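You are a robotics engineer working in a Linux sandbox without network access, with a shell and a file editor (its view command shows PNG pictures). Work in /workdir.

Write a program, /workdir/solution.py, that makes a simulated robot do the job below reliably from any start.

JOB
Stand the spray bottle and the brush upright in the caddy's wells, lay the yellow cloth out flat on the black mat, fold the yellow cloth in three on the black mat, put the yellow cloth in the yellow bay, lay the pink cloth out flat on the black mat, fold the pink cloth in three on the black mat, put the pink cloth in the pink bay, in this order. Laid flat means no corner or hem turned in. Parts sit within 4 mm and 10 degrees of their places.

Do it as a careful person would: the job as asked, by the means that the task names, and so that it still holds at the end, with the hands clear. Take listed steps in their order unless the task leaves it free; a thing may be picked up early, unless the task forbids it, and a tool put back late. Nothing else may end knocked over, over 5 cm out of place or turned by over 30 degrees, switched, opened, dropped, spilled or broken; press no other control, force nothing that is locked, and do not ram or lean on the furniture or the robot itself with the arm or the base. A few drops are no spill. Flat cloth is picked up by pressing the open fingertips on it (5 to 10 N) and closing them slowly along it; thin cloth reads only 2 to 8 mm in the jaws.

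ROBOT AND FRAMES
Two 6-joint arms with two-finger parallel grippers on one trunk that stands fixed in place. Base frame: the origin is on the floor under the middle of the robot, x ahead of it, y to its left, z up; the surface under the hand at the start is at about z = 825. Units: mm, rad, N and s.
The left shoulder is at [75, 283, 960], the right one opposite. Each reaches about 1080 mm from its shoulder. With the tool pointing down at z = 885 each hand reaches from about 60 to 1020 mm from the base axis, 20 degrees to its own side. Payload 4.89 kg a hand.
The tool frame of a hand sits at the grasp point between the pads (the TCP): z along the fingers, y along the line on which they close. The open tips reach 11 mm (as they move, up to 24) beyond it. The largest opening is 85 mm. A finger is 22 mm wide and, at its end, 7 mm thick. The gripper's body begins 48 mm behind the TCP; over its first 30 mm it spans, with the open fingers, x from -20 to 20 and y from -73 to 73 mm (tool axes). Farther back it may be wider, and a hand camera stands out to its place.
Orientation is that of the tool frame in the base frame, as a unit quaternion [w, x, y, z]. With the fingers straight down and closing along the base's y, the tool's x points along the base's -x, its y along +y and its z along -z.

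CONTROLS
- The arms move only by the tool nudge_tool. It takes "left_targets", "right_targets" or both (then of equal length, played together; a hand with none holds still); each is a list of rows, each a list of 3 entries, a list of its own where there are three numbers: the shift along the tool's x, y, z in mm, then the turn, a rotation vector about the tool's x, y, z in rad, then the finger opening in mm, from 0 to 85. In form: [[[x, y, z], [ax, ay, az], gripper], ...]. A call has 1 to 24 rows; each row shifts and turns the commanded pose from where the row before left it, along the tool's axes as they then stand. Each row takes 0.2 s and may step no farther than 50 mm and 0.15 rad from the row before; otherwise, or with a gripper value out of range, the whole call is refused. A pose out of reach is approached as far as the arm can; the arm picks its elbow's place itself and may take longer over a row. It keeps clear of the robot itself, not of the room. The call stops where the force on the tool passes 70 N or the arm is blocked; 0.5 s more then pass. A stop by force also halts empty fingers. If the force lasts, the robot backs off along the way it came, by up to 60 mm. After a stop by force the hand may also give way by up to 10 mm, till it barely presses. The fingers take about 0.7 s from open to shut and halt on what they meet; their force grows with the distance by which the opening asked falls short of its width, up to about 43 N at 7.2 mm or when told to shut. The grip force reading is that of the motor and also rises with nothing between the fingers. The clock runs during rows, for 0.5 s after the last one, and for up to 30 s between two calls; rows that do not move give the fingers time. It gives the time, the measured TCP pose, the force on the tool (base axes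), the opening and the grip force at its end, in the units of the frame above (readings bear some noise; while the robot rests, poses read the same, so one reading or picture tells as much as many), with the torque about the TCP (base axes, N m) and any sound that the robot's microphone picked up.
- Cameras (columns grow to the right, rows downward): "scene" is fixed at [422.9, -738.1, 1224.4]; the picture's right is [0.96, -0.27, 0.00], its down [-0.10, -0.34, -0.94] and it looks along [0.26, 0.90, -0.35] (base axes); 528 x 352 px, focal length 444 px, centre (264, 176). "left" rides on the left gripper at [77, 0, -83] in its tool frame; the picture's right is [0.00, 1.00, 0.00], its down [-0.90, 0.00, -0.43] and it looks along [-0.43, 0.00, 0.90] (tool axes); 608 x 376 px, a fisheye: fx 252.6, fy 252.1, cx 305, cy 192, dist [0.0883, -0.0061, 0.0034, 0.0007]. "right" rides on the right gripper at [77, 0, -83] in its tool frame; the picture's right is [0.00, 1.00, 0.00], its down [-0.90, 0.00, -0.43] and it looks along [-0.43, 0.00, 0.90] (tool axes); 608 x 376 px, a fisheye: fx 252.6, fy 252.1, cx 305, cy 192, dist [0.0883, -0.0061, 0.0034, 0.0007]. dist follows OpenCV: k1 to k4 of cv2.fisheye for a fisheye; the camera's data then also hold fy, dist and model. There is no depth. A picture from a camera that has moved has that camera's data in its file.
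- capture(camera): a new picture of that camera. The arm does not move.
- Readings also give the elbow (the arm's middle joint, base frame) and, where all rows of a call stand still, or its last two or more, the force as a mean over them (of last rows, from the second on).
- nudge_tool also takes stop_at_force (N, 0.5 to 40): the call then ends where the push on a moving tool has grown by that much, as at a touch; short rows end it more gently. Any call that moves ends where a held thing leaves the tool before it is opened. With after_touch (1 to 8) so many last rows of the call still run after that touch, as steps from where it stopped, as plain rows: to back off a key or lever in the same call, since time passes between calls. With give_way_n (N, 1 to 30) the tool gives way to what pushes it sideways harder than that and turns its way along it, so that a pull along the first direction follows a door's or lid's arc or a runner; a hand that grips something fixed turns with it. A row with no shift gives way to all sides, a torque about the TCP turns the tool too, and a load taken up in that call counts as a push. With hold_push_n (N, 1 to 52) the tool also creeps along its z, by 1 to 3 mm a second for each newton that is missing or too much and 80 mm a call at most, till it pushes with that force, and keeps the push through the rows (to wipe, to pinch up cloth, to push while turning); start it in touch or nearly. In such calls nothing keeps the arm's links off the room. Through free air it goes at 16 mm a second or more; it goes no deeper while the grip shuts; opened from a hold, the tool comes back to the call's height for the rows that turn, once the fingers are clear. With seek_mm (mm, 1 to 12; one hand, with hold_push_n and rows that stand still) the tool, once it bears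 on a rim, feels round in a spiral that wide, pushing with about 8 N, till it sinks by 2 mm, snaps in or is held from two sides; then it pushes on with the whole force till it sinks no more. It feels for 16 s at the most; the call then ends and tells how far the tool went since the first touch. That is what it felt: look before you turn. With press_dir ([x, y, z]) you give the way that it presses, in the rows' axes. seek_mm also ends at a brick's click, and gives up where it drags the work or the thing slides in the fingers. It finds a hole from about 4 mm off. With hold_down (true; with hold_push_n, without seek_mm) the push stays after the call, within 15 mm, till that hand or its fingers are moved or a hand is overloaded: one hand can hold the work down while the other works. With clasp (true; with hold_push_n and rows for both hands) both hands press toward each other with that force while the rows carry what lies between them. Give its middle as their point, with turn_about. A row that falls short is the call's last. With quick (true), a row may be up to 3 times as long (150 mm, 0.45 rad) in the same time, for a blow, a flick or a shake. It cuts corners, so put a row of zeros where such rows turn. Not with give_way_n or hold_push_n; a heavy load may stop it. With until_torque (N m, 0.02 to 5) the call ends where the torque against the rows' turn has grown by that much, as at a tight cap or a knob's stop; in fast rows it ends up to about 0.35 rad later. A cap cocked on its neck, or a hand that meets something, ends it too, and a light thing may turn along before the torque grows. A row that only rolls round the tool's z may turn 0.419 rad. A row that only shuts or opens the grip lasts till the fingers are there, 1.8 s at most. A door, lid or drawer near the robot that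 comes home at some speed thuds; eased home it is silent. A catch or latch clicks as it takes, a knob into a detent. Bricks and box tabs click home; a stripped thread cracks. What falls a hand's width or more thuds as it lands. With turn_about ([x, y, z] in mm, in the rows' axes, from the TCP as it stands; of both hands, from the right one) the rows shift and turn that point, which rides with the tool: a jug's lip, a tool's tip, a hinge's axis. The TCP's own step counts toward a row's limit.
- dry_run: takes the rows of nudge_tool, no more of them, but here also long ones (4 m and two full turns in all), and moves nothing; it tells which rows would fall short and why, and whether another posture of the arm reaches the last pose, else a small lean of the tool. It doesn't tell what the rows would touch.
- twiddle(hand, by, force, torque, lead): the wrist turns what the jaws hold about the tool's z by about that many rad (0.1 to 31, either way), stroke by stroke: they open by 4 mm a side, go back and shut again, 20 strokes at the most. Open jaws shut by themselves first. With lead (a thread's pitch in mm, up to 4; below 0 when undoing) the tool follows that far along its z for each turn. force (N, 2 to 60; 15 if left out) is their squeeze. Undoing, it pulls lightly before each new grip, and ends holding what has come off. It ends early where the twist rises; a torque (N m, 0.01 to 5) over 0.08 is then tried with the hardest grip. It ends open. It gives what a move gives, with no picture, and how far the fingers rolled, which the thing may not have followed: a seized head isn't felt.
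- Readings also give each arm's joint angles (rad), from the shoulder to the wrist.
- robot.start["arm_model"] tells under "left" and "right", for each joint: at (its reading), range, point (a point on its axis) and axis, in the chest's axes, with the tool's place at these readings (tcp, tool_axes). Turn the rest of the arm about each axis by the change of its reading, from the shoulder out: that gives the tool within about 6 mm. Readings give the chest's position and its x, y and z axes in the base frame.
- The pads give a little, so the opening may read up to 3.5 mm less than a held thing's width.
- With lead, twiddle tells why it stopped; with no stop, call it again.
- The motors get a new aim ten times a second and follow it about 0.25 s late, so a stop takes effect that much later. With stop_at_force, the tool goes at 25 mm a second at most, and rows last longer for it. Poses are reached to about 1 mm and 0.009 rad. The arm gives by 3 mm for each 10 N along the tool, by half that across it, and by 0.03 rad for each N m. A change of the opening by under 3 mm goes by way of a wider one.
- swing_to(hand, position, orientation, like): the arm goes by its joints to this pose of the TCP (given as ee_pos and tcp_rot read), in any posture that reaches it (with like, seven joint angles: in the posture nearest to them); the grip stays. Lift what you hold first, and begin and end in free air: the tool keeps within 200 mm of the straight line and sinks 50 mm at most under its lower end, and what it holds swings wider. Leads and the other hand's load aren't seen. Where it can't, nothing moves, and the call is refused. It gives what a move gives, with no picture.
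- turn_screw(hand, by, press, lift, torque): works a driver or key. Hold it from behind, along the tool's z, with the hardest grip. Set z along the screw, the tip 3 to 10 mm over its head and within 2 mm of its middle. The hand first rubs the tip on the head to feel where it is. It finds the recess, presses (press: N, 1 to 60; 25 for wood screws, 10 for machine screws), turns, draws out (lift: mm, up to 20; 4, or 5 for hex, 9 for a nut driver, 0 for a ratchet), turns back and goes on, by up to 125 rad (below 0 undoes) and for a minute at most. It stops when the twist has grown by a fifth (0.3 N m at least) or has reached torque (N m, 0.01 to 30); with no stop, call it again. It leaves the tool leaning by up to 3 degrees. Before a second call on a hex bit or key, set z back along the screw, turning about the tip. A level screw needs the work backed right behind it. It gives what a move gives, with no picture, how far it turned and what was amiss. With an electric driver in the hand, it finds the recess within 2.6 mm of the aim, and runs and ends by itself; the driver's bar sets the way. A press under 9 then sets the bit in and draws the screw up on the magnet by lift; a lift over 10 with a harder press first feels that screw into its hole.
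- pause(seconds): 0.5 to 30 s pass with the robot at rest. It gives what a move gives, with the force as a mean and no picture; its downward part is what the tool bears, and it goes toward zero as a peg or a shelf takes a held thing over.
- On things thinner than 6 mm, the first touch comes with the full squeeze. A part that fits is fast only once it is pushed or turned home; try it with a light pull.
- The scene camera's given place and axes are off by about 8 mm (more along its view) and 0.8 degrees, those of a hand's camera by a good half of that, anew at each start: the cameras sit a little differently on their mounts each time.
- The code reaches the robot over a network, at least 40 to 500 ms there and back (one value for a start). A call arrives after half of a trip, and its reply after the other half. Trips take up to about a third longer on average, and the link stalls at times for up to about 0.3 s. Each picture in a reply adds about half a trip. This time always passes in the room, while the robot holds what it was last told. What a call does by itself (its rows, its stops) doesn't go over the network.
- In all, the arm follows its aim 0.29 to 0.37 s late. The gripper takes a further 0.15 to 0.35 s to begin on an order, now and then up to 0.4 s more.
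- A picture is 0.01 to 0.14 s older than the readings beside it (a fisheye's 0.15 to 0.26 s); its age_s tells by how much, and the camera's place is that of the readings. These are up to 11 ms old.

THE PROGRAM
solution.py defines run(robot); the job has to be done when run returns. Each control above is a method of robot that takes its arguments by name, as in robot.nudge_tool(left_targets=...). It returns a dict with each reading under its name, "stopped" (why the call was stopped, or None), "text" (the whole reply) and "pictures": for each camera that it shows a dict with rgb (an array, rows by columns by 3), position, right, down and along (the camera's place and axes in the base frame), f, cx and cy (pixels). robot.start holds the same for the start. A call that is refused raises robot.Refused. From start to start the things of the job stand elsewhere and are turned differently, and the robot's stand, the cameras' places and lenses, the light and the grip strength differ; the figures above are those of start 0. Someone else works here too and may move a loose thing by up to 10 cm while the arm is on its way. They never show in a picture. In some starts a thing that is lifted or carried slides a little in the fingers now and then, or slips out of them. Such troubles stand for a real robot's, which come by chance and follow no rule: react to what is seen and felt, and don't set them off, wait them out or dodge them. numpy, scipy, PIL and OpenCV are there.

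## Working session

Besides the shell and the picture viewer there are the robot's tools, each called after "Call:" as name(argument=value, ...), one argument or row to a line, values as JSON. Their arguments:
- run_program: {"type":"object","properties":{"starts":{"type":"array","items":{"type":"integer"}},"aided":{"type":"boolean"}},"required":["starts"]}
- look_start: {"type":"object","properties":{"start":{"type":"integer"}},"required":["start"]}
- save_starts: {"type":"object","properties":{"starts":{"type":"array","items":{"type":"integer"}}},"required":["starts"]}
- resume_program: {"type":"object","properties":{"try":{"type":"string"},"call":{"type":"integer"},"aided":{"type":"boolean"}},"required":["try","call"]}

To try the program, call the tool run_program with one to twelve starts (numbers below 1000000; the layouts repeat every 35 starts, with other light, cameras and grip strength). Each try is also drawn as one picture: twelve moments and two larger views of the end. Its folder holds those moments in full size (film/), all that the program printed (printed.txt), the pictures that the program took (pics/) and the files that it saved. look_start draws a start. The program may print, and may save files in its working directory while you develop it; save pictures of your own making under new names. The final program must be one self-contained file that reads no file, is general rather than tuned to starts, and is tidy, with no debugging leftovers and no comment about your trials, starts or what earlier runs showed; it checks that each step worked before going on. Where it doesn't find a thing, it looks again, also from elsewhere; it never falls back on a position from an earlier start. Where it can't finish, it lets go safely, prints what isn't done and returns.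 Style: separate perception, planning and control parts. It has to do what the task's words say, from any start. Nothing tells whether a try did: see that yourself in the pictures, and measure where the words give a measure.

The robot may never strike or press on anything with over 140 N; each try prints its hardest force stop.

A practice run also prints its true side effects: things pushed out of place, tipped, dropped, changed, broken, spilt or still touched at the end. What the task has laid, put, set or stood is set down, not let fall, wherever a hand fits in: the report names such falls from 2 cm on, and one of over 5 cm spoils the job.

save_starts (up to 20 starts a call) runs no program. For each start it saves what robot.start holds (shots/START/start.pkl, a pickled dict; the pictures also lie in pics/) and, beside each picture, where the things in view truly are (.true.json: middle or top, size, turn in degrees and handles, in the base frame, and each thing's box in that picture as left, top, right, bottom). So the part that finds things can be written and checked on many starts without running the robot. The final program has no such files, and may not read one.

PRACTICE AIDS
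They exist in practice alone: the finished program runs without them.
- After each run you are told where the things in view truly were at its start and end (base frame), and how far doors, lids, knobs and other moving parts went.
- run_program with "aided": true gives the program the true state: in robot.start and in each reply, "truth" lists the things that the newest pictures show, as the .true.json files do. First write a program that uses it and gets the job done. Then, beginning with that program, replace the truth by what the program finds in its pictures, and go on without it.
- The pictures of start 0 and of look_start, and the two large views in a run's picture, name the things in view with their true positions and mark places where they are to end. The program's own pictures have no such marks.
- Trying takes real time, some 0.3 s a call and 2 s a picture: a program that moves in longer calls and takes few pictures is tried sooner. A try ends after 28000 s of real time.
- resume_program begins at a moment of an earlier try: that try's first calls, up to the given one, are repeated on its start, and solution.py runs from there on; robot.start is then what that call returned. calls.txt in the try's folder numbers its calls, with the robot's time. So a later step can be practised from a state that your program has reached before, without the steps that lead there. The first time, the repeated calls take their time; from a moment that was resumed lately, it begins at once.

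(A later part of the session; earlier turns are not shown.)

```bash
cd /workdir && cat src/32_grips.py src/50_scene.py
```

```text
# ----------------------------------------------------------------------------
# Planning: where and how to pinch cloth (places and directions in the mat's frame)
# ----------------------------------------------------------------------------

CORNER_OPENING, CORNER_LIP, CORNER_MARGIN, FLAP_LIP = 34.0, 7.0, 17.0, 18.0
SURE = 0.58                     # trust from which a tip counts as a cut corner
NEXT_CORNER = 215.0             # from the jaws, a hem's other end is nearer than this, the opposite corner farther
LEAST_GAP, LEAST_ROOM = 8.0, 6.0

# A pinch: its middle, the way from the outer finger to the inner one, the hand's yaw and lean,
# the opening that it starts with, the trust that it takes a corner, and that corner's bisector.
Pinch = namedtuple("Pinch", "at inward yaw lean opening trust bisector")

# A lane to lay cloth in: the way it is drawn, the left hand's side, the hands' way (pairs of distance along
# the lane and height), where the held corners end (middle between them, and half their distance), and its merit.
Lane = namedtuple("Lane", "drag left way middle half merit")
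OVER_EDGE = ((TABLE_EDGE - 40, 265.0), (TABLE_EDGE - 40, 130.0), (TABLE_EDGE + 15, 70.0))
FROM_ABOVE = np.array([(0.0, 270.0), (30.0, 225.0), (100.0, 175.0), (175.0, 115.0)])
HALF = CLOTH_SIDE / 2
AWAY_LANES = (Lane(V, -U, OVER_EDGE, (HALF + 12) * V, HALF, 30.0), Lane(U, V, OVER_EDGE, (HALF + 12) * U, HALF, 30.0))
BACK_LANES = (Lane(-V, -U, FROM_ABOVE - (205, 0), -(HALF + 8) * V, HALF, 10.0),
              Lane(-U, V, FROM_ABOVE - (145, 0), -(HALF + 8) * U, HALF, 0.0))
DIAGONAL_LANE = Lane(-U, V, 0.85 * FROM_ABOVE - (135, 0), np.array([-100.0, 30.0]), np.sqrt(2) * HALF, 0.0)

# How to lay cloth held at two corners: the lane and, for each hand, its pinch, its turn on the way and where it ends.
Lay = namedtuple("Lay", "lane pinches turns ends merit")


def pair_merit(a, b, distance):
    """How likely two tips with these trusts are to be the ends of one hem."""
    return a * b * np.interp(distance, [150, 190, 262, 290], [0, 1, 1, 0])


def from_tip(pinch):
    """The way from a corner's tip to the shut jaws, with the cloth laid flat."""
    aside = np.sqrt(2) * pinch.bisector - pinch.inward
    return (CORNER_LIP + CORNER_OPENING) * pinch.inward + CORNER_MARGIN * aside


class Planner:
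    """Chooses poses on the mat that the arms reach and that keep clear of things and of each other."""

    def __init__(self, mat, obstacles):
        self.mat, self.obstacles = mat, obstacles

    def pose(self, pinch, h=0.0):
        """The pose with a pinch's open fingertips h over the mat."""
        rise = 11 * np.sin(norm(pinch.lean)) - tip_rise(pinch.opening)
        return Pose(self.mat.world(pinch.at, h + rise), pinch.yaw, pinch.opening, pinch.lean)

    def pinches(self, hand, rim, inset, opening, may_lean=False):
        """The pinches that close square to the rim at a point, the least rolled first."""
        at = rim.at + inset * rim.inward
        above = self.mat.world(at, 60.0)
        across = self.mat.along(perp(rim.inward))[:2]
        lean = lean_to_reach(hand, above, across * np.sign(across @ outward(hand, above)))
        if norm(lean) > (deg(32) if may_lean else 0):
            return []
        yaws = self.mat.yaw + heading(rim.inward) + np.pi * (np.arange(-3, 3) + 0.5)
        options = [Pinch(at, rim.inward, yaw, lean, opening, rim.trust, rim.inward)
                   for yaw in sorted(yaws, key=lambda yaw: abs(yaw - arm_heading(hand, above)))
                   if in_roll_range(hand, above, yaw)]
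        return [p for p in options if self.obstacles.room(hand, self.pose(p)) > LEAST_ROOM]

    def corner_pinches(self, hand, corner, may_lean=False):
        """The pinches that close along either hem of a corner, as cloth pleats best that way."""
        options = []
        for side, bend in zip((-1, 1), corner.bends):
            along, aside = turned(corner.inward, side * deg(45)), turned(corner.inward, -side * deg(45))
            rim = Corner(corner.at + CORNER_MARGIN * aside, along, corner.trust - 0.02 * min(bend, 4))
            options += [pinch._replace(bisector=corner.inward) for pinch in
                        self.pinches(hand, rim, CORNER_LIP + CORNER_OPENING / 2, CORNER_OPENING, may_lean)]
        return options

    def single(self, outline, rng):
        """The left hand's pinch that most likely takes a corner; None if it reaches no rim."""
        options = []
        for corner in outline.corners:
            options += self.corner_pinches(LEFT, corner, True) if corner.trust > 0.25 else []
        rims = [outline.rim_point(i) for i in range(0, len(outline.points), 30) if not outline.hidden[i]]
        for rim in outline.corners + rims:
            options += self.pinches(LEFT, rim._replace(trust=0.0), 30.0, 40.0, True)

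        def merit(pinch):
            facing = direction(pinch.yaw - self.mat.yaw) @ turned(pinch.bisector, deg(45))
            return (pinch.trust + norm(pinch.at - outline.centre) / 600 - norm(pinch.lean) / 3 + 0.04 * facing
                    - self.trail_turn(pinch)[1] + rng.uniform(0, 0.03))
        return max(options, key=merit, default=None)

    def trail_turn(self, pinch, offset=0.0):
        """The left hand's turn that lets the cloth trail behind its corner, and its cost."""
        best = heading(-V) - heading(pinch.bisector) + offset
        turns = [(wrap(best) + k * np.pi, 0.3 * (k % 2)) for k in range(-2, 3)]
        return min(((turn, cost + 0.02 * abs(turn)) for turn, cost in turns
                    if all(in_roll_range(LEFT, self.mat.world((0, v)), pinch.yaw + turn) for v in (-110, 250))),
                   key=lambda option: option[1])

    def hem(self, outline, best_side, rng):
        """The best lay that starts with pinching two sure corners of one hem; None if there is none.

        best_side is the way toward the hem that should rather be taken, or zero.
        """
        sure, options = [corner for corner in outline.corners if corner.trust > SURE], []
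        for a, b in permutations(sure, 2):
            merit = pair_merit(a.trust, b.trust, norm(a.at - b.at))
            lay = merit > 0.25 and self.lay(self.corner_pinches(LEFT, a), self.corner_pinches(RIGHT, b))
            if lay:
                liked = unit(a.at + b.at - 2 * outline.centre) @ best_side
                options.append((merit + lay.merit / 120 + 0.45 * liked + rng.uniform(0, 0.15), lay))
        return max(options, key=lambda option: option[0], default=(0, None))[1]

    def top_flap(self, box):
        """The lay that opens a strip: both hands pinch its top flap alone, well within the near edge."""
        options = {}
        for hand in HANDS:
            rim = Corner(box.hem_point(0, -1, SIDE[hand] * (box.size[1] / 2 - CORNER_MARGIN - 4)), box.axes[0], 1.0)
            options[hand] = [pinch._replace(bisector=box.inward((-1, SIDE[hand])))
                             for pinch in self.pinches(hand, rim, FLAP_LIP + CORNER_OPENING / 2, CORNER_OPENING)]
        return self.lay(options[LEFT], options[RIGHT])

    def second(self, outline, held, may_be_opposite, least_trust):
        """The lay for the right hand taking the corner opposite the left hand's, or else the next one."""
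        for opposite in (True, False)[not may_be_opposite:]:
            near, far = (NEXT_CORNER, 340.0) if opposite else (135.0, NEXT_CORNER + 30 * (not may_be_opposite))
            for corner in sorted(outline.corners, key=lambda corner: -corner.trust):
                if corner.trust >= least_trust - 0.15 * opposite and near <= norm(corner.at - held.at) < far:
                    toward = self.mat.along(unit(corner.at - held.at))[:2]
                    leaning = [held._replace(lean=angle * toward) for angle in deg([0, 14, 28])]
                    lay = self.lay(leaning, self.corner_pinches(RIGHT, corner), opposite)
                    if lay:
                        return lay
        return None

    def lay(self, lefts, rights, diagonal=False):
        """Chooses among each hand's pinches and among the lanes that keep the cloth's upper face up."""
        options = []
        for left, right in product(lefts, rights):
            hem = left.at - right.at
            if abs(wrap(self.mat.yaw + heading(hem) - np.pi / 2)) < deg(100):
                lanes = AWAY_LANES if cross2(hem, left.bisector + right.bisector) > 0 else BACK_LANES
                options += [self._lay_in(lane, {LEFT: left, RIGHT: right}) for lane in ([DIAGONAL_LANE] if diagonal else lanes)]
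        return max(filter(None, options), key=lambda lay: lay.merit, default=None)

    def _lay_in(self, lane, pinches):
        """The lay with these pinches in a lane; None if the wrists or the room between the hands don't allow it."""
        left, right = pinches[LEFT], pinches[RIGHT]
        swing = wrap(heading(lane.left) - heading(left.at - right.at))
        inward = {h: -SIDE[h] * lane.left - lane.drag * (lane is not DIAGONAL_LANE) for h in HANDS}
        turns = {h: wrap(heading(inward[h]) - heading(pinches[h].bisector), swing) for h in HANDS}
        ends = {h: lane.middle + SIDE[h] * lane.half * lane.left + turned(from_tip(pinches[h]), turns[h]) for h in HANDS}
        places = {h: [self.mat.world(ends[h] - t * lane.drag) for t in (290, 0)] for h in HANDS}
        if not all(in_roll_range(h, p, pinches[h].yaw + turns[h]) for h in HANDS for p in places[h]):
            return None
        gaps = [gap_between(self.pose(left), self.pose(right, h)) for h in (0.0, 40.0)]
        slack = {h: self.mat.world(SIDE[h] * (norm(left.at - right.at) - 7) / 2 * lane.left) for h in HANDS}
        hoisted = []
        for t in (0.0, 0.5, 1.0):
            yaws = {h: pinches[h].yaw + swing * (1 - t) + turns[h] * t for h in HANDS}
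            gaps.append(gap_between(*(Pose(places[h][1], yaws[h], 0.0, UPRIGHT) for h in HANDS)))
            hoisted.append(gap_between(*(Pose(slack[h], yaws[h], 0.0, turned(pinches[h].lean, swing)) for h in HANDS)))
        rolled = sum(abs(pinches[h].yaw - arm_heading(h, places[h][1])) for h in HANDS)
        across_hem = sum(abs(turned(pinches[h].inward, turns[h]) @ lane.drag) for h in HANDS)
        merit = lane.merit + min(*gaps, 20.0) + 15 * across_hem - rolled - 4 * abs(swing) - 30 * norm(left.lean)
        return Lay(lane, pinches, turns, ends, merit) if min(gaps) > LEAST_GAP and min(hoisted) > -2 else None

    def pair(self, corners, inset, opening):
        """A pinch for each hand at its own place on the rim, with the most room between the hands."""
        options = [{LEFT: left, RIGHT: right} for left in self.pinches(LEFT, corners[LEFT], inset, opening)
                   for right in self.pinches(RIGHT, corners[RIGHT], inset, opening)]
        return max(options, key=lambda o: min(gap_between(self.pose(o[LEFT]), self.pose(o[RIGHT])), 60.0), default=None)

    def view(self, hand, centre, looks, yaw):
        """A pose from which a hand's camera sees the table round a place, looking along one of these ways."""
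        height, ahead = (231.0, 24.0) if hand == RIGHT else (180.0, -10.0)
        poses = [Pose(self.mat.world(centre + ahead * look, height), self.mat.yaw + heading(look) + k * 2 * np.pi,
                      OPEN, UPRIGHT) for look in looks for k in (-1, 0, 1)]
        pose = min((p for p in poses if in_roll_range(hand, p.p, p.yaw)), key=lambda p: abs(p.yaw - yaw))
        while not reaches(hand, pose.p):
            pose = pose._replace(p=pose.p - np.r_[10 * outward(hand, pose.p), 0.0])
        return pose

    def free_yaw(self, hand, places, yaw):
        """The yaw nearest to the given one at which shut fingers stand freely on these places."""
        def merit(turn):
            poses = [Pose(self.mat.world(at), yaw + turn, 0.0, UPRIGHT) for at in places]
            allowed = all(in_roll_range(hand, pose.p, pose.yaw) for pose in poses)
            return allowed, min(15.0, *(self.obstacles.room(hand, pose) for pose in poses)), -abs(turn)
        return yaw + max(deg(np.arange(-180, 181, 20.0)), key=merit)


def square_for(box):
    """The flat cloth's place nearest to a box that lies well within the mat: middle and axes."""
    angle = np.clip(box.angle, -deg(5), deg(5))
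    play = MAT_SIDE / 2 - 14 - HALF * (np.cos(angle) + abs(np.sin(angle)))
    return np.clip(box.centre, -play, play), np.array([direction(angle), perp(direction(angle))])


def corner_moves(box):
    """For each corner of a box, the place to press and the shift that brings it to its place on the mat."""
    centre, axes = square_for(box)
    moves = {}
    for signs in BOX_CORNERS:
        tip, goal = box.tip(signs), centre + np.array(signs) * HALF @ axes
        sharp = tip.trust > 0.3
        moves[signs] = (tip.at + (16 if sharp else 38) * box.inward(signs), goal - (tip.at if sharp else box.corner(signs)))
    return moves


def by_hand(moves, pair):
    right, left = sorted(pair, key=lambda signs: 1.1 * signs[1] - signs[0])
    return {LEFT: moves[left], RIGHT: moves[right]}


def smoothing_moves(box):
    """Which two corners to draw where: by hand, the place to press and its shift."""
    moves = corner_moves(box)
    pull = {signs: -shift @ box.inward(signs) for signs, (_, shift) in moves.items()}
    if norm(square_for(box)[0] - box.centre) > 16:
        return by_hand(moves, sorted(BOX_CORNERS, key=pull.get)[2:])
    diagonals = BOX_CORNERS[::2], BOX_CORNERS[1::2]
    return by_hand(moves, max(diagonals, key=lambda pair: sum(norm(moves[s][1]) + pull[s] for s in pair)))


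def stretching_moves(box):
    """The moves that draw a wave out where the cloth is narrowest from hem to hem; None if it has none."""
    low, high = min(map(box.narrowest, (0, 1)), key=lambda ends: norm(ends[1] - ends[0]))
    short, out = CLOTH_SIDE - norm(high - low), unit(high - low)
    if short < 4:
        return None
    ends = {tuple(side * out): (end - 14 * side * out, side * (short / 2 + 1) * out) for side, end in ((-1, low), (1, high))}
    return by_hand(ends, list(ends))


def drawing_moves(box, leading):
    """The moves that draw the cloth back from the hem that led its way, to roll that out from beneath.

    None if that hem is not short, or if the mat leaves no room.
    """
    k = np.argmax(np.abs(box.axes @ leading))
    side = -int(np.sign(box.axes[k] @ leading))
    back, (low, high) = side * box.axes[k], box.narrowest(k)
    short, pair = CLOTH_SIDE - norm(high - low), [signs for signs in BOX_CORNERS if signs[k] == side]
    length = min(2 * short + 6, MAT_SIDE / 2 + 4 - box.centre @ back - box.size[k] / 2)
    if short < 9 or length < short + 8 or set(pair) & set(box.blunt_corners()):
        return None
    moves = {s: (at, shift + (length + (box.corner(s) - box.tip(s).at - shift) @ back) * back)
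             for s, (at, shift) in corner_moves(box).items()}
    return by_hand(moves, pair)


def unrolling_moves(box, signs, on_top):
    """The moves that roll a turned corner out: one on top is stroked outward, one beneath drawn inward."""
    moves, opposite = corner_moves(box), (-signs[0], -signs[1])
    depth, inward = box.missing(signs), box.inward(signs)
    start, length = (0.7 * depth + 6, -2 * depth - 12) if on_top else (8.0, 1.6 * depth + 12)
    moves[signs] = (box.corner(signs) + (depth + start) * inward, length * inward)
    moves[opposite] = (moves[opposite][0], np.zeros(2))
    return by_hand(moves, (signs, opposite))


# ----------------------------------------------------------------------------
# The job: getting to know the table
# ----------------------------------------------------------------------------

MOST_SECONDS = 2000.0
# Each hand's poses (place, height, heading on the mat) for pictures that measure its camera's mount.
MOUNT_VIEWS = ((LEFT, (-40, 60), 206, 90), (LEFT, (0, -50), 125, -75), (RIGHT, (60, 0), 206, 15), (RIGHT, (-50, 0), 125, 165))


class Scene:
    """The mat and the caddy, and what the hands have to keep clear of."""

    def __init__(self, hands):
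        self.hands = hands
        self.mat = self._measure_mat()
        self.bench = Bench(hands, self.mat)
        self.obstacles = Obstacles()

    def _measure_mat(self):
        hands = self.hands
        views = [View(hands.robot.start["pictures"][h], h, hands.width(h)) for h in HANDS]
        for shift in ((0, 0), (60, 80), (60, -160), (-120, 80)):
            if any(shift):
                hands.move({h: Pose(hands.aim[h].p + np.r_[shift, 0]) for h in HANDS})
                views = [hands.look(h) for h in HANDS]
            mat = find_mat(views)
            if mat is None:
                continue
            bench = Bench(hands, mat)
            for hand, place, height, turn in MOUNT_VIEWS:
                bench.alone(hand, Pose(mat.world(place, height), mat.yaw + deg(turn), OPEN, UPRIGHT))
                views.append(hands.look(hand))
            mat, mounts, scatter = fit_mounts(views, mat)
            log("CAL", mat.origin.round(2).tolist(), ",", round(float(np.degrees(mat.yaw)), 3), ",", [mounts[h].round(5).tolist() for h in HANDS], "#", scatter); say(hands, "cal")
            if scatter < 1.0:
                hands.mount_error = mounts
                return mat
        raise Failed("the mat was not found")

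    def mind_time(self):
        if self.hands.reading["t"] > MOST_SECONDS:
            raise Failed("it has taken too long")

    def floor_at(self, p):
        """The height of the table, the mat or the caddy's floor under a point; None off the table."""
        place = self.mat.local(p)[:2]
        if place.min() < TABLE_EDGE - 10 or place.max() > 520:
            return None
        if (np.abs(self.obstacles.caddy.local(p)[:2]) < CADDY_SIZE / 2).all():
            return self.obstacles.caddy.origin[2]
        return self.mat.origin[2] if np.abs(place).max() < MAT_SIDE / 2 else TABLE_Z

    def measure_caddy(self, over=(17.0, -30.0)):
        """Looks down on the caddy, which stands loose, and notes where it now is; gives that view."""
        known = self.obstacles.caddy
        places = [self.mat.world(place) for place in ((300, 0), (300, 140), (200, -60), (380, 20))]
        for place in ([known.world(over)] if known else []) + places:
            pose = Pose(np.r_[place[:2], self.mat.origin[2] + 231], self.mat.yaw, OPEN, UPRIGHT)
            self.bench.alone(RIGHT, within_reach(RIGHT, pose))
            view = self.hands.look(RIGHT)
            caddy = (known and fit_caddy(view, known)) or find_caddy(view)
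            if caddy:
                log('CADDY', caddy.origin.round(1), round(np.degrees(caddy.yaw), 2))
                self.obstacles.note_caddy(caddy)
                return view
        raise Failed("the caddy was not found")
```

```bash
cd /workdir && cp -r src old/src14 && cat dev/ed.py && cat dev/neat.py dev/neat2.py dev/bias2.py && grep -n "STRIP_WIDTH\|SCOOP_PUSH" src/*
```

```text
def sub(f, *pairs):
    s=open(f).read()
    for a,b in zip(pairs[::2],pairs[1::2]):
        assert a in s, (f,a)
        s=s.replace(a,b)
    open(f,'w').write(s)
def cut(f,a,b,new):
    s=open(f).read(); i=s.index(a); j=s.index(b,i) if b else len(s); open(f,'w').write(s[:i]+new+s[j:])
exec(open('/workdir/solution.py').read())
import glob,re,sys,pickle
log=lambda *a:None
rows=[]
for d in sorted(sum((glob.glob('/workdir/runs/%s_*'%r) for r in sys.argv[1:]),[])):
    fs=sorted(glob.glob(d+'/bay*.pkl')); empties={}
    for f in fs:
        vd,o,yaw,colour,t=pickle.load(open(f,'rb')); v=View.__new__(View); v.__dict__.update(vd)
        P=BayPicture(v,Frame(o,yaw))
        if colour not in empties: empties[colour]=P; continue
        s=P.strip(empties[colour])
        if s is None: empties[colour]=P if np.abs(P.light-empties[colour].light)[60:320,140:240].std()<0.06 else empties[colour]; continue
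        rows.append((d[14:17]+d[-4:]+':'+f[-6:-4],P.rgb,s))
pickle.dump([(a,b,tuple(c)) for a,b,c in rows],open('/tmp/neat.pk','wb')); print(len(rows))
exec(open('/workdir/solution.py').read())
import pickle
rows=pickle.load(open('/tmp/neat.pk','rb')); grid=square_grid((0,0),190,1.0); out=[]
for name,rgb,(c,a) in rows:
    red=cv2.GaussianBlur(rgb[...,0].astype(np.float32),(0,0),1)
    loc=(grid-c)@np.array([direction(a),perp(direction(a))]).T
    zone=(loc[...,0]>0)&(loc[...,0]<28)&(np.abs(loc[...,1])<110)
    depth=cv2.morphologyEx(red,cv2.MORPH_BLACKHAT,disc(7))/np.median(red[zone])
    out.append((int(((depth>0.07)&zone).sum()),name,rgb,zone,depth))
out.sort(key=lambda o:-o[0]); print([o[0] for o in out])
ims=[]
for n,name,rgb,zone,depth in out[:42]:
    im=cv2.convertScaleAbs(rgb[...,::-1].copy(),alpha=1.2); cs=cv2.findContours(zone.astype(np.uint8),0,1)[0]; cv2.drawContours(im,cs,-1,(255,0,0),1)
    im=im[40:340,125:255].copy(); cv2.putText(im,'%s %d'%(name,n),(1,10),0,0.4,(255,0,0),1); ims.append(im)
cv2.imwrite('/tmp/a.png',np.vstack([np.hstack(ims[i:i+14]) for i in range(0,len(ims),14)]))
src=open('/workdir/solution.py').read().replace("Strip(turned(np.array([sides.mean(), ends.mean()]), angle), angle)))","Strip(np.r_[sides, ends], angle)))")
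exec(src)
import glob,re,sys,pickle
log=lambda *a:None
T={1227:((-4,3),(-2,8)),1230:((-3,3),(-6,5)),1231:((0,1),(-3,2)),1232:((-2,3),(4,-3)),1233:((1,-1),(-2,6)),1234:((0,3),(-1,6)),1235:((-3,3),(0,-1)),1236:((2,-1),(-4,2)),1237:((-1,4),(0,0)),1238:((0,4),(-3,6))}
rows=[]
for st,tt in T.items():
    fs=sorted(glob.glob('/workdir/runs/026_start%d/bay*.pkl'%st)); empties={}; last={}
    for f in fs:
        vd,o,yaw,colour,t=pickle.load(open(f,'rb')); v=View.__new__(View); v.__dict__.update(vd); F=Frame(o,yaw)
        if colour not in empties: empties[colour]=BayPicture(v,F)
        last[colour]=(v,F)
    for colour,(x,y) in zip(('yellow','pink'),tt):
        s=BayPicture(*last[colour]).strip(empties[colour]); rows.append(np.r_[s.centre,s.angle,(x-y)*.707,(x+y)*.707]); print(st,colour[0],rows[-1])
R=np.array(rows)
for w in (0.5,0.65,0.8,0.9,1.0):
    e=R[:,5]-(w*R[:,1]+(1-w)*R[:,0]); print(w,np.median(e).round(1),e.std().round(2),np.percentile(np.abs(e-np.median(e)),[50,80,95]).round(1))
src/52_cloth_job.py:12:STRIP_WIDTH = 86.0
src/52_cloth_job.py:14:FOLDS = ((-1, 2.0, 168.0), (1, 4.0, STRIP_WIDTH))
src/52_cloth_job.py:19:SCOOP_PUSH = np.array([11.0, -2.3])                     # how the closing fingers shift the strip
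src/52_cloth_job.py:278:                places = {h: (work.where(h)[:2] - box.centre) @ box.axes.T - SIDE[h] * V - SCOOP_PUSH for h in HANDS}
src/52_cloth_job.py:289:            if not box.folded_to(STRIP_WIDTH, 9.0):
```

```bash
cd /workdir && cat src/43_cloth_hands.py src/60_run.py dev/strip.py
```

```text
# ----------------------------------------------------------------------------
# Control: handling cloth
# ----------------------------------------------------------------------------

PINCH_PUSH = 8.0
LEAST_CLOTH, ONE_PLEAT = 1.0, 3.3       # openings: below the first the jaws are empty
COMB_STEP, COMB_OPENING = 1.0, 50.0
HANGING_PLACE, STRIP_HEIGHT, STRIP_LEAN, STRIP_RELEASE = 90.0, 105.0, deg(20), 22.0
LANDING = ((-41.0, 50.0), (4.0, 28.0), (-2.0, 16.0))    # of a hem: along its lane from where it ends, and height


def step_tilt(step, opening):
    """The hand's tilt that sets one fingertip so much higher than the other."""
    return np.clip(step / (opening + 7), -0.2, 0.2)


class ClothHands(Bench):
    """Pinches, lays and smooths cloth.

    held has the pinch of each hand that holds some, and leading the way in which the cloth was last laid.
    """

    def __init__(self, hands, planner):
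        super().__init__(hands, planner.mat)
        self.planner, self.held, self.leading = planner, {}, None

    def grip(self, hand):
        """A hand's pinch as the hand now stands."""
        pinch, aim = self.held[hand], self.hands.aim[hand]
        return pinch._replace(at=self.where(hand)[:2], inward=turned(pinch.inward, aim.yaw - pinch.yaw), yaw=aim.yaw,
                              lean=aim.lean, bisector=turned(pinch.bisector, aim.yaw - pinch.yaw))

    def holding(self):
        """Whether every hand still has its cloth; those that have not are struck off."""
        lost = [h for h in self.held if self.hands.width(h) < LEAST_CLOTH]
        for hand in lost:
            del self.held[hand]
        return not lost

    def _at(self, hand, h, shift=(0.0, 0.0)):
        """The present place, shifted along the mat, with the fingertips h over it."""
        return Pose(self.mat.world(self.where(hand)[:2] + shift, h + 11 * np.sin(norm(self.hands.aim[hand].lean))))

    def _work_jaws(self, openings, shifts, push, step_up=0.0):
        """Goes through openings while pressing down. Each hand shifts by so much per mm of opening,
        and tilts so that the finger which stands still is step_up higher than the other."""
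        paths = {}
        for hand, shift in shifts.items():
            start = self.hands.aim[hand]
            paths[hand] = [start] * 3
            for k, opening in enumerate(openings):
                creep = 0.03 * (k % 2) * U          # rows that move keep to their time
                offset = self.mat.along(shift * (opening - start.grip) + creep)
                sink = tip_rise(opening) - tip_rise(start.grip)
                tilt = (step_tilt(step_up, start.grip) - step_tilt(step_up, opening)) * self.mat.along(unit(shift))[:2]
                paths[hand].append(Pose(start.p + offset - sink * UP, start.yaw, opening, start.lean + tilt))
        self.hands.press(paths, push)

    def pinch(self, pinches, thickness=0.0, floor=0.0):
        """Presses open fingertips on the cloth and draws the outer one in. True if all hold it.

        With a thickness, the inner finger stands on so much cloth and the outer one beside it.
        """
        pinches = {h: p._replace(lean=p.lean + step_tilt(thickness, p.opening) * self.mat.along(p.inward)[:2])
                   for h, p in pinches.items()}
        self.travel({h: self.planner.pose(p, 40.0) for h, p in pinches.items()})
        self.hands.move({h: self.planner.pose(p, floor + thickness + 4.0) for h, p in pinches.items()}, step=20.0)
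        opening = max(p.opening for p in pinches.values())
        self._work_jaws(np.r_[np.linspace(opening, 0, 9)[1:], 0, 0, 0],
                        {h: -p.inward / 2 for h, p in pinches.items()}, PINCH_PUSH, thickness)
        say(self.hands, ' shut', *pinches)
        self.held.update(pinches)
        self.hands.move({h: self._at(h, floor + thickness + 14.0)._replace(lean=p.lean) for h, p in pinches.items()}, step=10.0)
        say(self.hands, ' pinched', *pinches)
        return self.holding()

    def _lift_off(self, hands):
        self.hands.move({h: Pose(self.hands.aim[h].p + 45 * UP) for h in hands}, step=25.0)
        for hand in hands:
            self.held.pop(hand, None)

    def let_go(self, hands):
        """Lowers what the hands hold, opens them and lifts them off."""
        if hands:
            self.hands.move({h: self._at(h, 12.0) for h in hands})
            self.hands.move({h: Pose(grip=45.0) for h in hands})
            self._lift_off(hands)

    def undo_pinch(self, hands, floor=0.0, extra=14.0):
        """Sets a pinched rim down with its edge outward and draws the pleat out flat."""
        if not hands:
            return
        grips = {h: self.grip(h) for h in hands}
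        self.hands.move({h: [self._at(h, floor + z, d * g.inward) for d, z in ((0.0, 11.0), (8.0, 3.0))]
                         for h, g in grips.items()}, step=8.0)
        self.stroke({h: -8.0 * g.inward for h, g in grips.items()})
        opening = max(g.opening for g in grips.values()) + extra
        self._work_jaws(np.r_[np.linspace(0, opening, 10)[1:], opening, opening],
                        {h: -g.inward / 2 for h, g in grips.items()}, STROKE_PUSH)
        self._lift_off(hands)

    def slide(self, moves, floor=0.0):
        """Presses shut fingertips on the cloth and draws it along: by hand, a place and a shift."""
        poses = {}
        for hand, (at, shift) in moves.items():
            yaw = self.planner.free_yaw(hand, (at, at + shift), self.hands.aim[hand].yaw)
            poses[hand] = Pose(self.mat.world(at, 40.0), yaw, 0.0, UPRIGHT)
        self.travel(poses)
        self.hands.move({h: self._at(h, floor + 3.0) for h in moves}, step=20.0)
        self.stroke({h: shift for h, (_, shift) in moves.items()})
        self.hands.move({h: self._at(h, 30.0) for h in moves}, step=25.0)

    def trail_out(self, turn):
        """Lets the cloth hang from the left hand and draws it out along the table."""
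        world, (u, v, h), aim = self.mat.world, self.where(LEFT), self.hands.aim[LEFT]
        rise = [aim._replace(p=world((u, v), max(h, 60.0))),
                Pose(world((0.2 * u, v), max(h, 190.0)), aim.yaw + 0.3 * turn, 0.0, UPRIGHT),
                Pose(world((0, 0.8 * v), 330.0), aim.yaw + 0.6 * turn, 0.0, UPRIGHT),
                Pose(world((10, -60), 360.0), aim.yaw + turn, 0.0, UPRIGHT)]
        lane = (((15, -110), 360.0), ((15, -110), 326.0), ((8, 0), 271.0), ((-10, 215), 46.0), ((-10, 245), 21.0))
        if self.hands.move({LEFT: [within_reach(LEFT, pose) for pose in rise]}):
            self.hands.move({LEFT: [Pose(world(*stage)) for stage in lane]}, step=35.0)
        say(self.hands, ' trailed', LEFT)
        return self.holding()

    def _hoist(self, lay):
        """Lifts the cloth with both hands and swings it to the start of its lane."""
        lane, start = lay.lane, {h: self.where(h)[:2] for h in HANDS}
        middle, hem = (start[LEFT] + start[RIGHT]) / 2, start[LEFT] - start[RIGHT]
        swing = wrap(heading(lane.left) - heading(hem))
        along, top = lane.way[0]
        goals = {h: [] for h in HANDS}
        for t, rise in ((0.1, 0.33), (0.3, 0.67), (0.6, 0.95), (1.0, 1.0)):
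            centre = middle * (1 - t) + (along * lane.drag + (lane.middle @ lane.left) * lane.left) * t
            half = direction(heading(hem) + swing * t) * norm(hem) / 2
            for h in HANDS:
                aim = self.hands.aim[h]
                pose = Pose(self.mat.world(centre + SIDE[h] * half, top * rise), aim.yaw + lay.turns[h] * t, 0.0,
                            turned(aim.lean, swing * t))
                goals[h].append(within_reach(h, pose))
        self.hands.move(goals)
        return self.holding()

    def lay_out(self, lay):
        """Lifts the cloth, draws it taut between the hands and lays it down along the lane."""
        lane, hands, self.leading = lay.lane, self.hands, lay.lane.drag
        middle = (lay.ends[LEFT] + lay.ends[RIGHT]) / 2

        def stage(span, along, height, across=lane.left):
            at = along * lane.drag + (middle @ lane.left) * lane.left
            poses = {h: hands.aim[h]._replace(p=self.mat.world(at + SIDE[h] * span / 2 * across, height)) for h in HANDS}
            upright = {h: within_reach(h, pose._replace(lean=UPRIGHT)) for h, pose in poses.items()}
            return upright if gap_between(upright[LEFT], upright[RIGHT]) > 0 else poses

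        if self._hoist(lay):
            widest = min(CLOTH_SIDE + 10, norm(lay.ends[LEFT] - lay.ends[RIGHT]) + 4)
            hands.move({h: Pose(pose.p) for h, pose in stage(widest, *lane.way[0]).items()}, step=3.0, stop_at_force=1.2)
        span = norm(hands.pos(LEFT) - hands.pos(RIGHT)) - 7
        say(hands, ' taut %.0f' % span, LEFT, RIGHT)
        end, across = middle @ lane.drag, unit(lay.ends[LEFT] - lay.ends[RIGHT])
        stages = [stage(span, *point) for point in lane.way[1:]]
        stages += [stage(span, end + along, height, across) for along, height in LANDING]
        for _ in HANDS:
            if hands.move({h: [poses[h] for poses in stages] for h in HANDS}, step=28.0):
                break
            stages = [poses for poses in stages if poses[LEFT].p[2] < hands.aim[LEFT].p[2]] or stages[-1:]
        say(hands, ' laid', LEFT, RIGHT)
        return self.holding()

    def set_down(self):
        """Releases cloth that was drawn along: a single pleat is drawn flat, a bunch is let go."""
        if len(self.held) == 2 and gap_between(*(self.hands.aim[h]._replace(lean=UPRIGHT) for h in HANDS)) < 2:
            self._release([RIGHT])
            self.travel({RIGHT: self.parked(RIGHT)})
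        self._release(list(self.held))

    def _release(self, hands):
        if any(self.hands.aim[h].lean.any() for h in hands):
            self.hands.move({h: Pose(lean=UPRIGHT) for h in hands})
        self.undo_pinch([h for h in hands if self.hands.width(h) < ONE_PLEAT or self.held[h].trust > SURE])
        self.let_go([h for h in hands if h in self.held])

    def turn_over(self, hinge, drag, floor):
        """Carries the held hem over a line through hinge and lets it go on the far side; gives where, by hand."""
        goals = {}
        for hand in HANDS:
            at = self.where(hand)[:2]
            radius = (hinge - at) @ drag
            goals[hand] = [Pose(self.mat.world(at + drag * (radius * (1 - np.cos(t)) - 6 * t / np.pi),
                                               floor + 7 + 0.8 * radius * np.sin(t)))
                           for t in np.linspace(0, np.pi, 9)[1:]]
        self.hands.move(goals, step=15.0)
        say(self.hands, ' flipped', LEFT, RIGHT)
        places = {h: self.where(h)[:2] for h in HANDS}
        self.hands.move({h: [self._at(h, floor + 7, 0.75 * opening * drag)._replace(grip=opening) for opening in (8.0, 16.0, 24.0)]
                         for h in HANDS}, rest=2)
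        self._lift_off(HANDS)
        return places

    def comb(self, pins, floor, push=STROKE_PUSH):
        """Pins the cloth with one fingertip of each hand while the other one opens away inward, to stroke a hem out."""
        tilt = step_tilt(COMB_STEP, 0.0)
        self.travel({h: Pose(self.mat.world(p.at, 40.0), p.yaw, 0.0, p.lean + tilt * self.mat.along(p.inward)[:2])
                     for h, p in pins.items()})
        self.hands.move({h: self._at(h, floor + 2.0) for h in pins}, step=20.0)
        openings = np.r_[np.linspace(0, COMB_OPENING, 9)[1:], COMB_OPENING, COMB_OPENING]
        self._work_jaws(openings, {h: p.inward / 2 for h, p in pins.items()}, push, -COMB_STEP)
        self._lift_off(list(pins))

    def shift_strip(self, start, end):
        """Presses the right hand's open fingertips on a strip and slides it from one frame to another."""
        low = 6.0 - tip_rise(70.0)
        self.travel({RIGHT: Pose(start.world((0, 0), 50.0), start.yaw, 70.0, UPRIGHT)})
        self.hands.move({RIGHT: Pose(start.world((0, 0), low))}, step=20.0)
        hands = self.hands
        path = hands.paths({RIGHT: Pose(end.world((0, 0), low), end.yaw)}, step=3.0)[RIGHT]
        hands.press({RIGHT: [hands.aim[RIGHT]] * 6 + path}, STROKE_PUSH)
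        self._lift_off([RIGHT])

    def hoist_strip(self, bay, places, turn):
        """Lifts folded cloth by its edge till it hangs over the mat, in line with the hands' places in a bay."""
        goals = {}
        for hand, place in places.items():
            hanging = self.mat.world((HANGING_PLACE, self.mat.local(bay.world(place))[1]), STRIP_HEIGHT)
            goals[hand] = [Pose(self.mat.world(self.where(hand)[:2] + 15 * U, 60.0)),
                           Pose(hanging, self.hands.aim[hand].yaw + turn)]
        self.hands.move(goals, step=25.0)
        say(self.hands, ' hoisted', LEFT, RIGHT)
        return self.holding()

    def lay_back(self, trailing_by):
        """Lowers the hanging strip to the mat so that a flap which has fallen open is folded over again."""
        end = min(22.0 - trailing_by, -28.0)
        way = ((18, 82), (28, 52), (10, 42), (0.45 * end, 30), (end, 15))       # along u, and height
        if self.held:
            self.hands.move({h: [Pose(self.mat.world((HANGING_PLACE + u, self.where(h)[1] - 30), height)) for u, height in way]
                             for h in self.held}, step=15.0)

    def carry_strip(self, bay, places):
        """Takes the hanging cloth over the caddy's walls to a bay."""
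        goals = {}
        for hand, place in places.items():
            over = bay.world(place + 35 * U, STRIP_HEIGHT + 12)
            lean = lean_to_reach(hand, over - 50 * UP, bay.along(U)[:2], STRIP_LEAN * bay.along(U)[:2])
            goals[hand] = [Pose(self.hands.aim[hand].p + 14 * UP + self.mat.along(20 * U)), Pose(over, lean=lean)]
        self.hands.move(goals, step=25.0)
        say(self.hands, ' over', LEFT, RIGHT)
        return self.holding()

    def bring_back(self):
        """Lifts whatever is still held till it hangs free, and lets it down on the mat."""
        hands = self.hands
        if len(self.held) == 1:
            (hand,) = self.held
            self.travel({OTHER[hand]: self.parked(OTHER[hand])})
            aim, high = hands.aim[hand], self.mat.world((10.0, 0.0), 360.0)
            lift = [aim._replace(p=self.mat.world(self.where(hand), h)) for h in (120.0, 240.0, 360.0)]
            yaw = np.clip(aim.yaw, *(arm_heading(hand, high) + np.array([-2.4, 2.4])))
            hands.move({hand: [within_reach(hand, pose) for pose in lift + [Pose(high, yaw, 0.0, UPRIGHT)]]}, step=30.0)
            hands.move({hand: [Pose(self.mat.world((60.0, 0.0), 260.0)), Pose(self.mat.world((-110.0, 0.0), 30.0))]}, step=30.0)
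        elif self.held:
            hands.move({h: [Pose(self.mat.world((u, self.where(h)[1]), height), lean=UPRIGHT)
                            for u, height in ((HANGING_PLACE - 30, STRIP_HEIGHT + 20), (-90.0, 20.0))] for h in HANDS}, step=25.0)
        self.let_go(list(self.held))

    def bed_strip(self, bay, places):
        """Lays the hanging cloth down in the bay, lets its edge fall outward and draws the fingers off."""
        hands, goals = self.hands, {}
        for hand, place in places.items():
            aim = hands.aim[hand]
            low = 3.0 + (STRIP_RELEASE / 2 + 7) * np.sin(norm(aim.lean))
            goals[hand] = [Pose(bay.world(place + ahead * U, low + height),
                                lean=lean_to_reach(hand, bay.world(place + ahead * U, low + height), bay.along(U)[:2],
                                                   STRIP_LEAN * bay.along(U)[:2]))
                           for ahead, height in ((35, 52), (20, 24), (9, 7), (0, 0))]
        hands.move(goals, step=10.0, stop_at_force=10.0)
        say(hands, ' bedded', LEFT, RIGHT)
        hands.move({h: Pose(grip=STRIP_RELEASE) for h in places})
        hands.move({h: Pose(hands.aim[h].p + 30 * unit(UP - 0.6 * np.r_[hands.aim[h].lean, 0])) for h in places}, step=8.0)
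        self._lift_off(list(places))


# ----------------------------------------------------------------------------
# The job: its steps in their order
# ----------------------------------------------------------------------------

def work_through(robot, scene, steps):
    """Does the steps in their order, up to one that fails five times; gives what is amiss with each, or None."""
    amiss = dict.fromkeys(steps, "an earlier step failed")
    for name, step in steps.items():
        for _ in range(5):
            try:
                amiss[name] = step()
                break
            except (Failed, robot.Refused) as trouble:
                log('FAILED', trouble)
                amiss[name] = str(trouble)
                scene.bench.clear()
        else:
            return amiss, False
    return amiss, True


def run(robot):
    robot = DEBUG_begin(robot)
    try:
        scene = Scene(Hands(robot))
        things = ThingsJob(scene)
        steps = {f"stand the {thing.name} in its well": partial(things.stand_in_well, thing) for thing in THINGS}
        steps.update({f"lay out, fold and put away the {colour} cloth": ClothJob(scene, colour).do for colour in DEBUG_colours()})
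        amiss, through = work_through(robot, scene, steps)
        say(scene.hands, 'PASS')
        if through:             # each step looks first, so this only does again what has come undone since
            amiss, _ = work_through(robot, scene, steps)
        scene.bench.clear()
        say(scene.hands, 'END')
    except (Failed, robot.Refused) as trouble:
        print(f"The job is not done: {trouble}.")
        return
    undone = [f"Not done: {name}; {trouble}." for name, trouble in amiss.items() if trouble]
    print("\n".join(undone) or "Both things stand in their wells and both cloths lie folded in their bays.")
"""Builds the tidy program from src/: all hooks for practice are taken out."""
import re, glob, sys
s = ''.join(open(f).read() for f in sorted(glob.glob('/workdir/src/[0-9]*.py')))
s = s.replace('default_rng(VAR)', 'default_rng(0)').replace('DEBUG_colours()', 'DYES')
s = re.sub(r" (and not|or) DEBUG_force\(self, '[^']*'( % side)?\)", '', s)
s = s.replace(" + 14 * DEBUG_force(self, 'flap ' + hand)", '')
s = re.sub(r"DEBUG_drop\(self, thing, (.*)\)\)$", r"\1)", s, flags=re.M)
s = re.sub(r"; (say|log|DEBUG_\w+)\(.*$", '', s, flags=re.M)
s = re.sub(r"^ *((if|for) [^\n]*: |robot = )?(say|log|DEBUG_\w+)\(.*\n", '', s, flags=re.M)
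assert not re.search(r'DEBUG|\bVAR\b|\bsay\(|[^.]\blog\(', s), re.findall(r'.*(?:DEBUG|\bVAR\b|\bsay\(|[^.]\blog\().*', s)
compile(s, 'solution.py', 'exec')
open(sys.argv[1], 'w').write(s)
```

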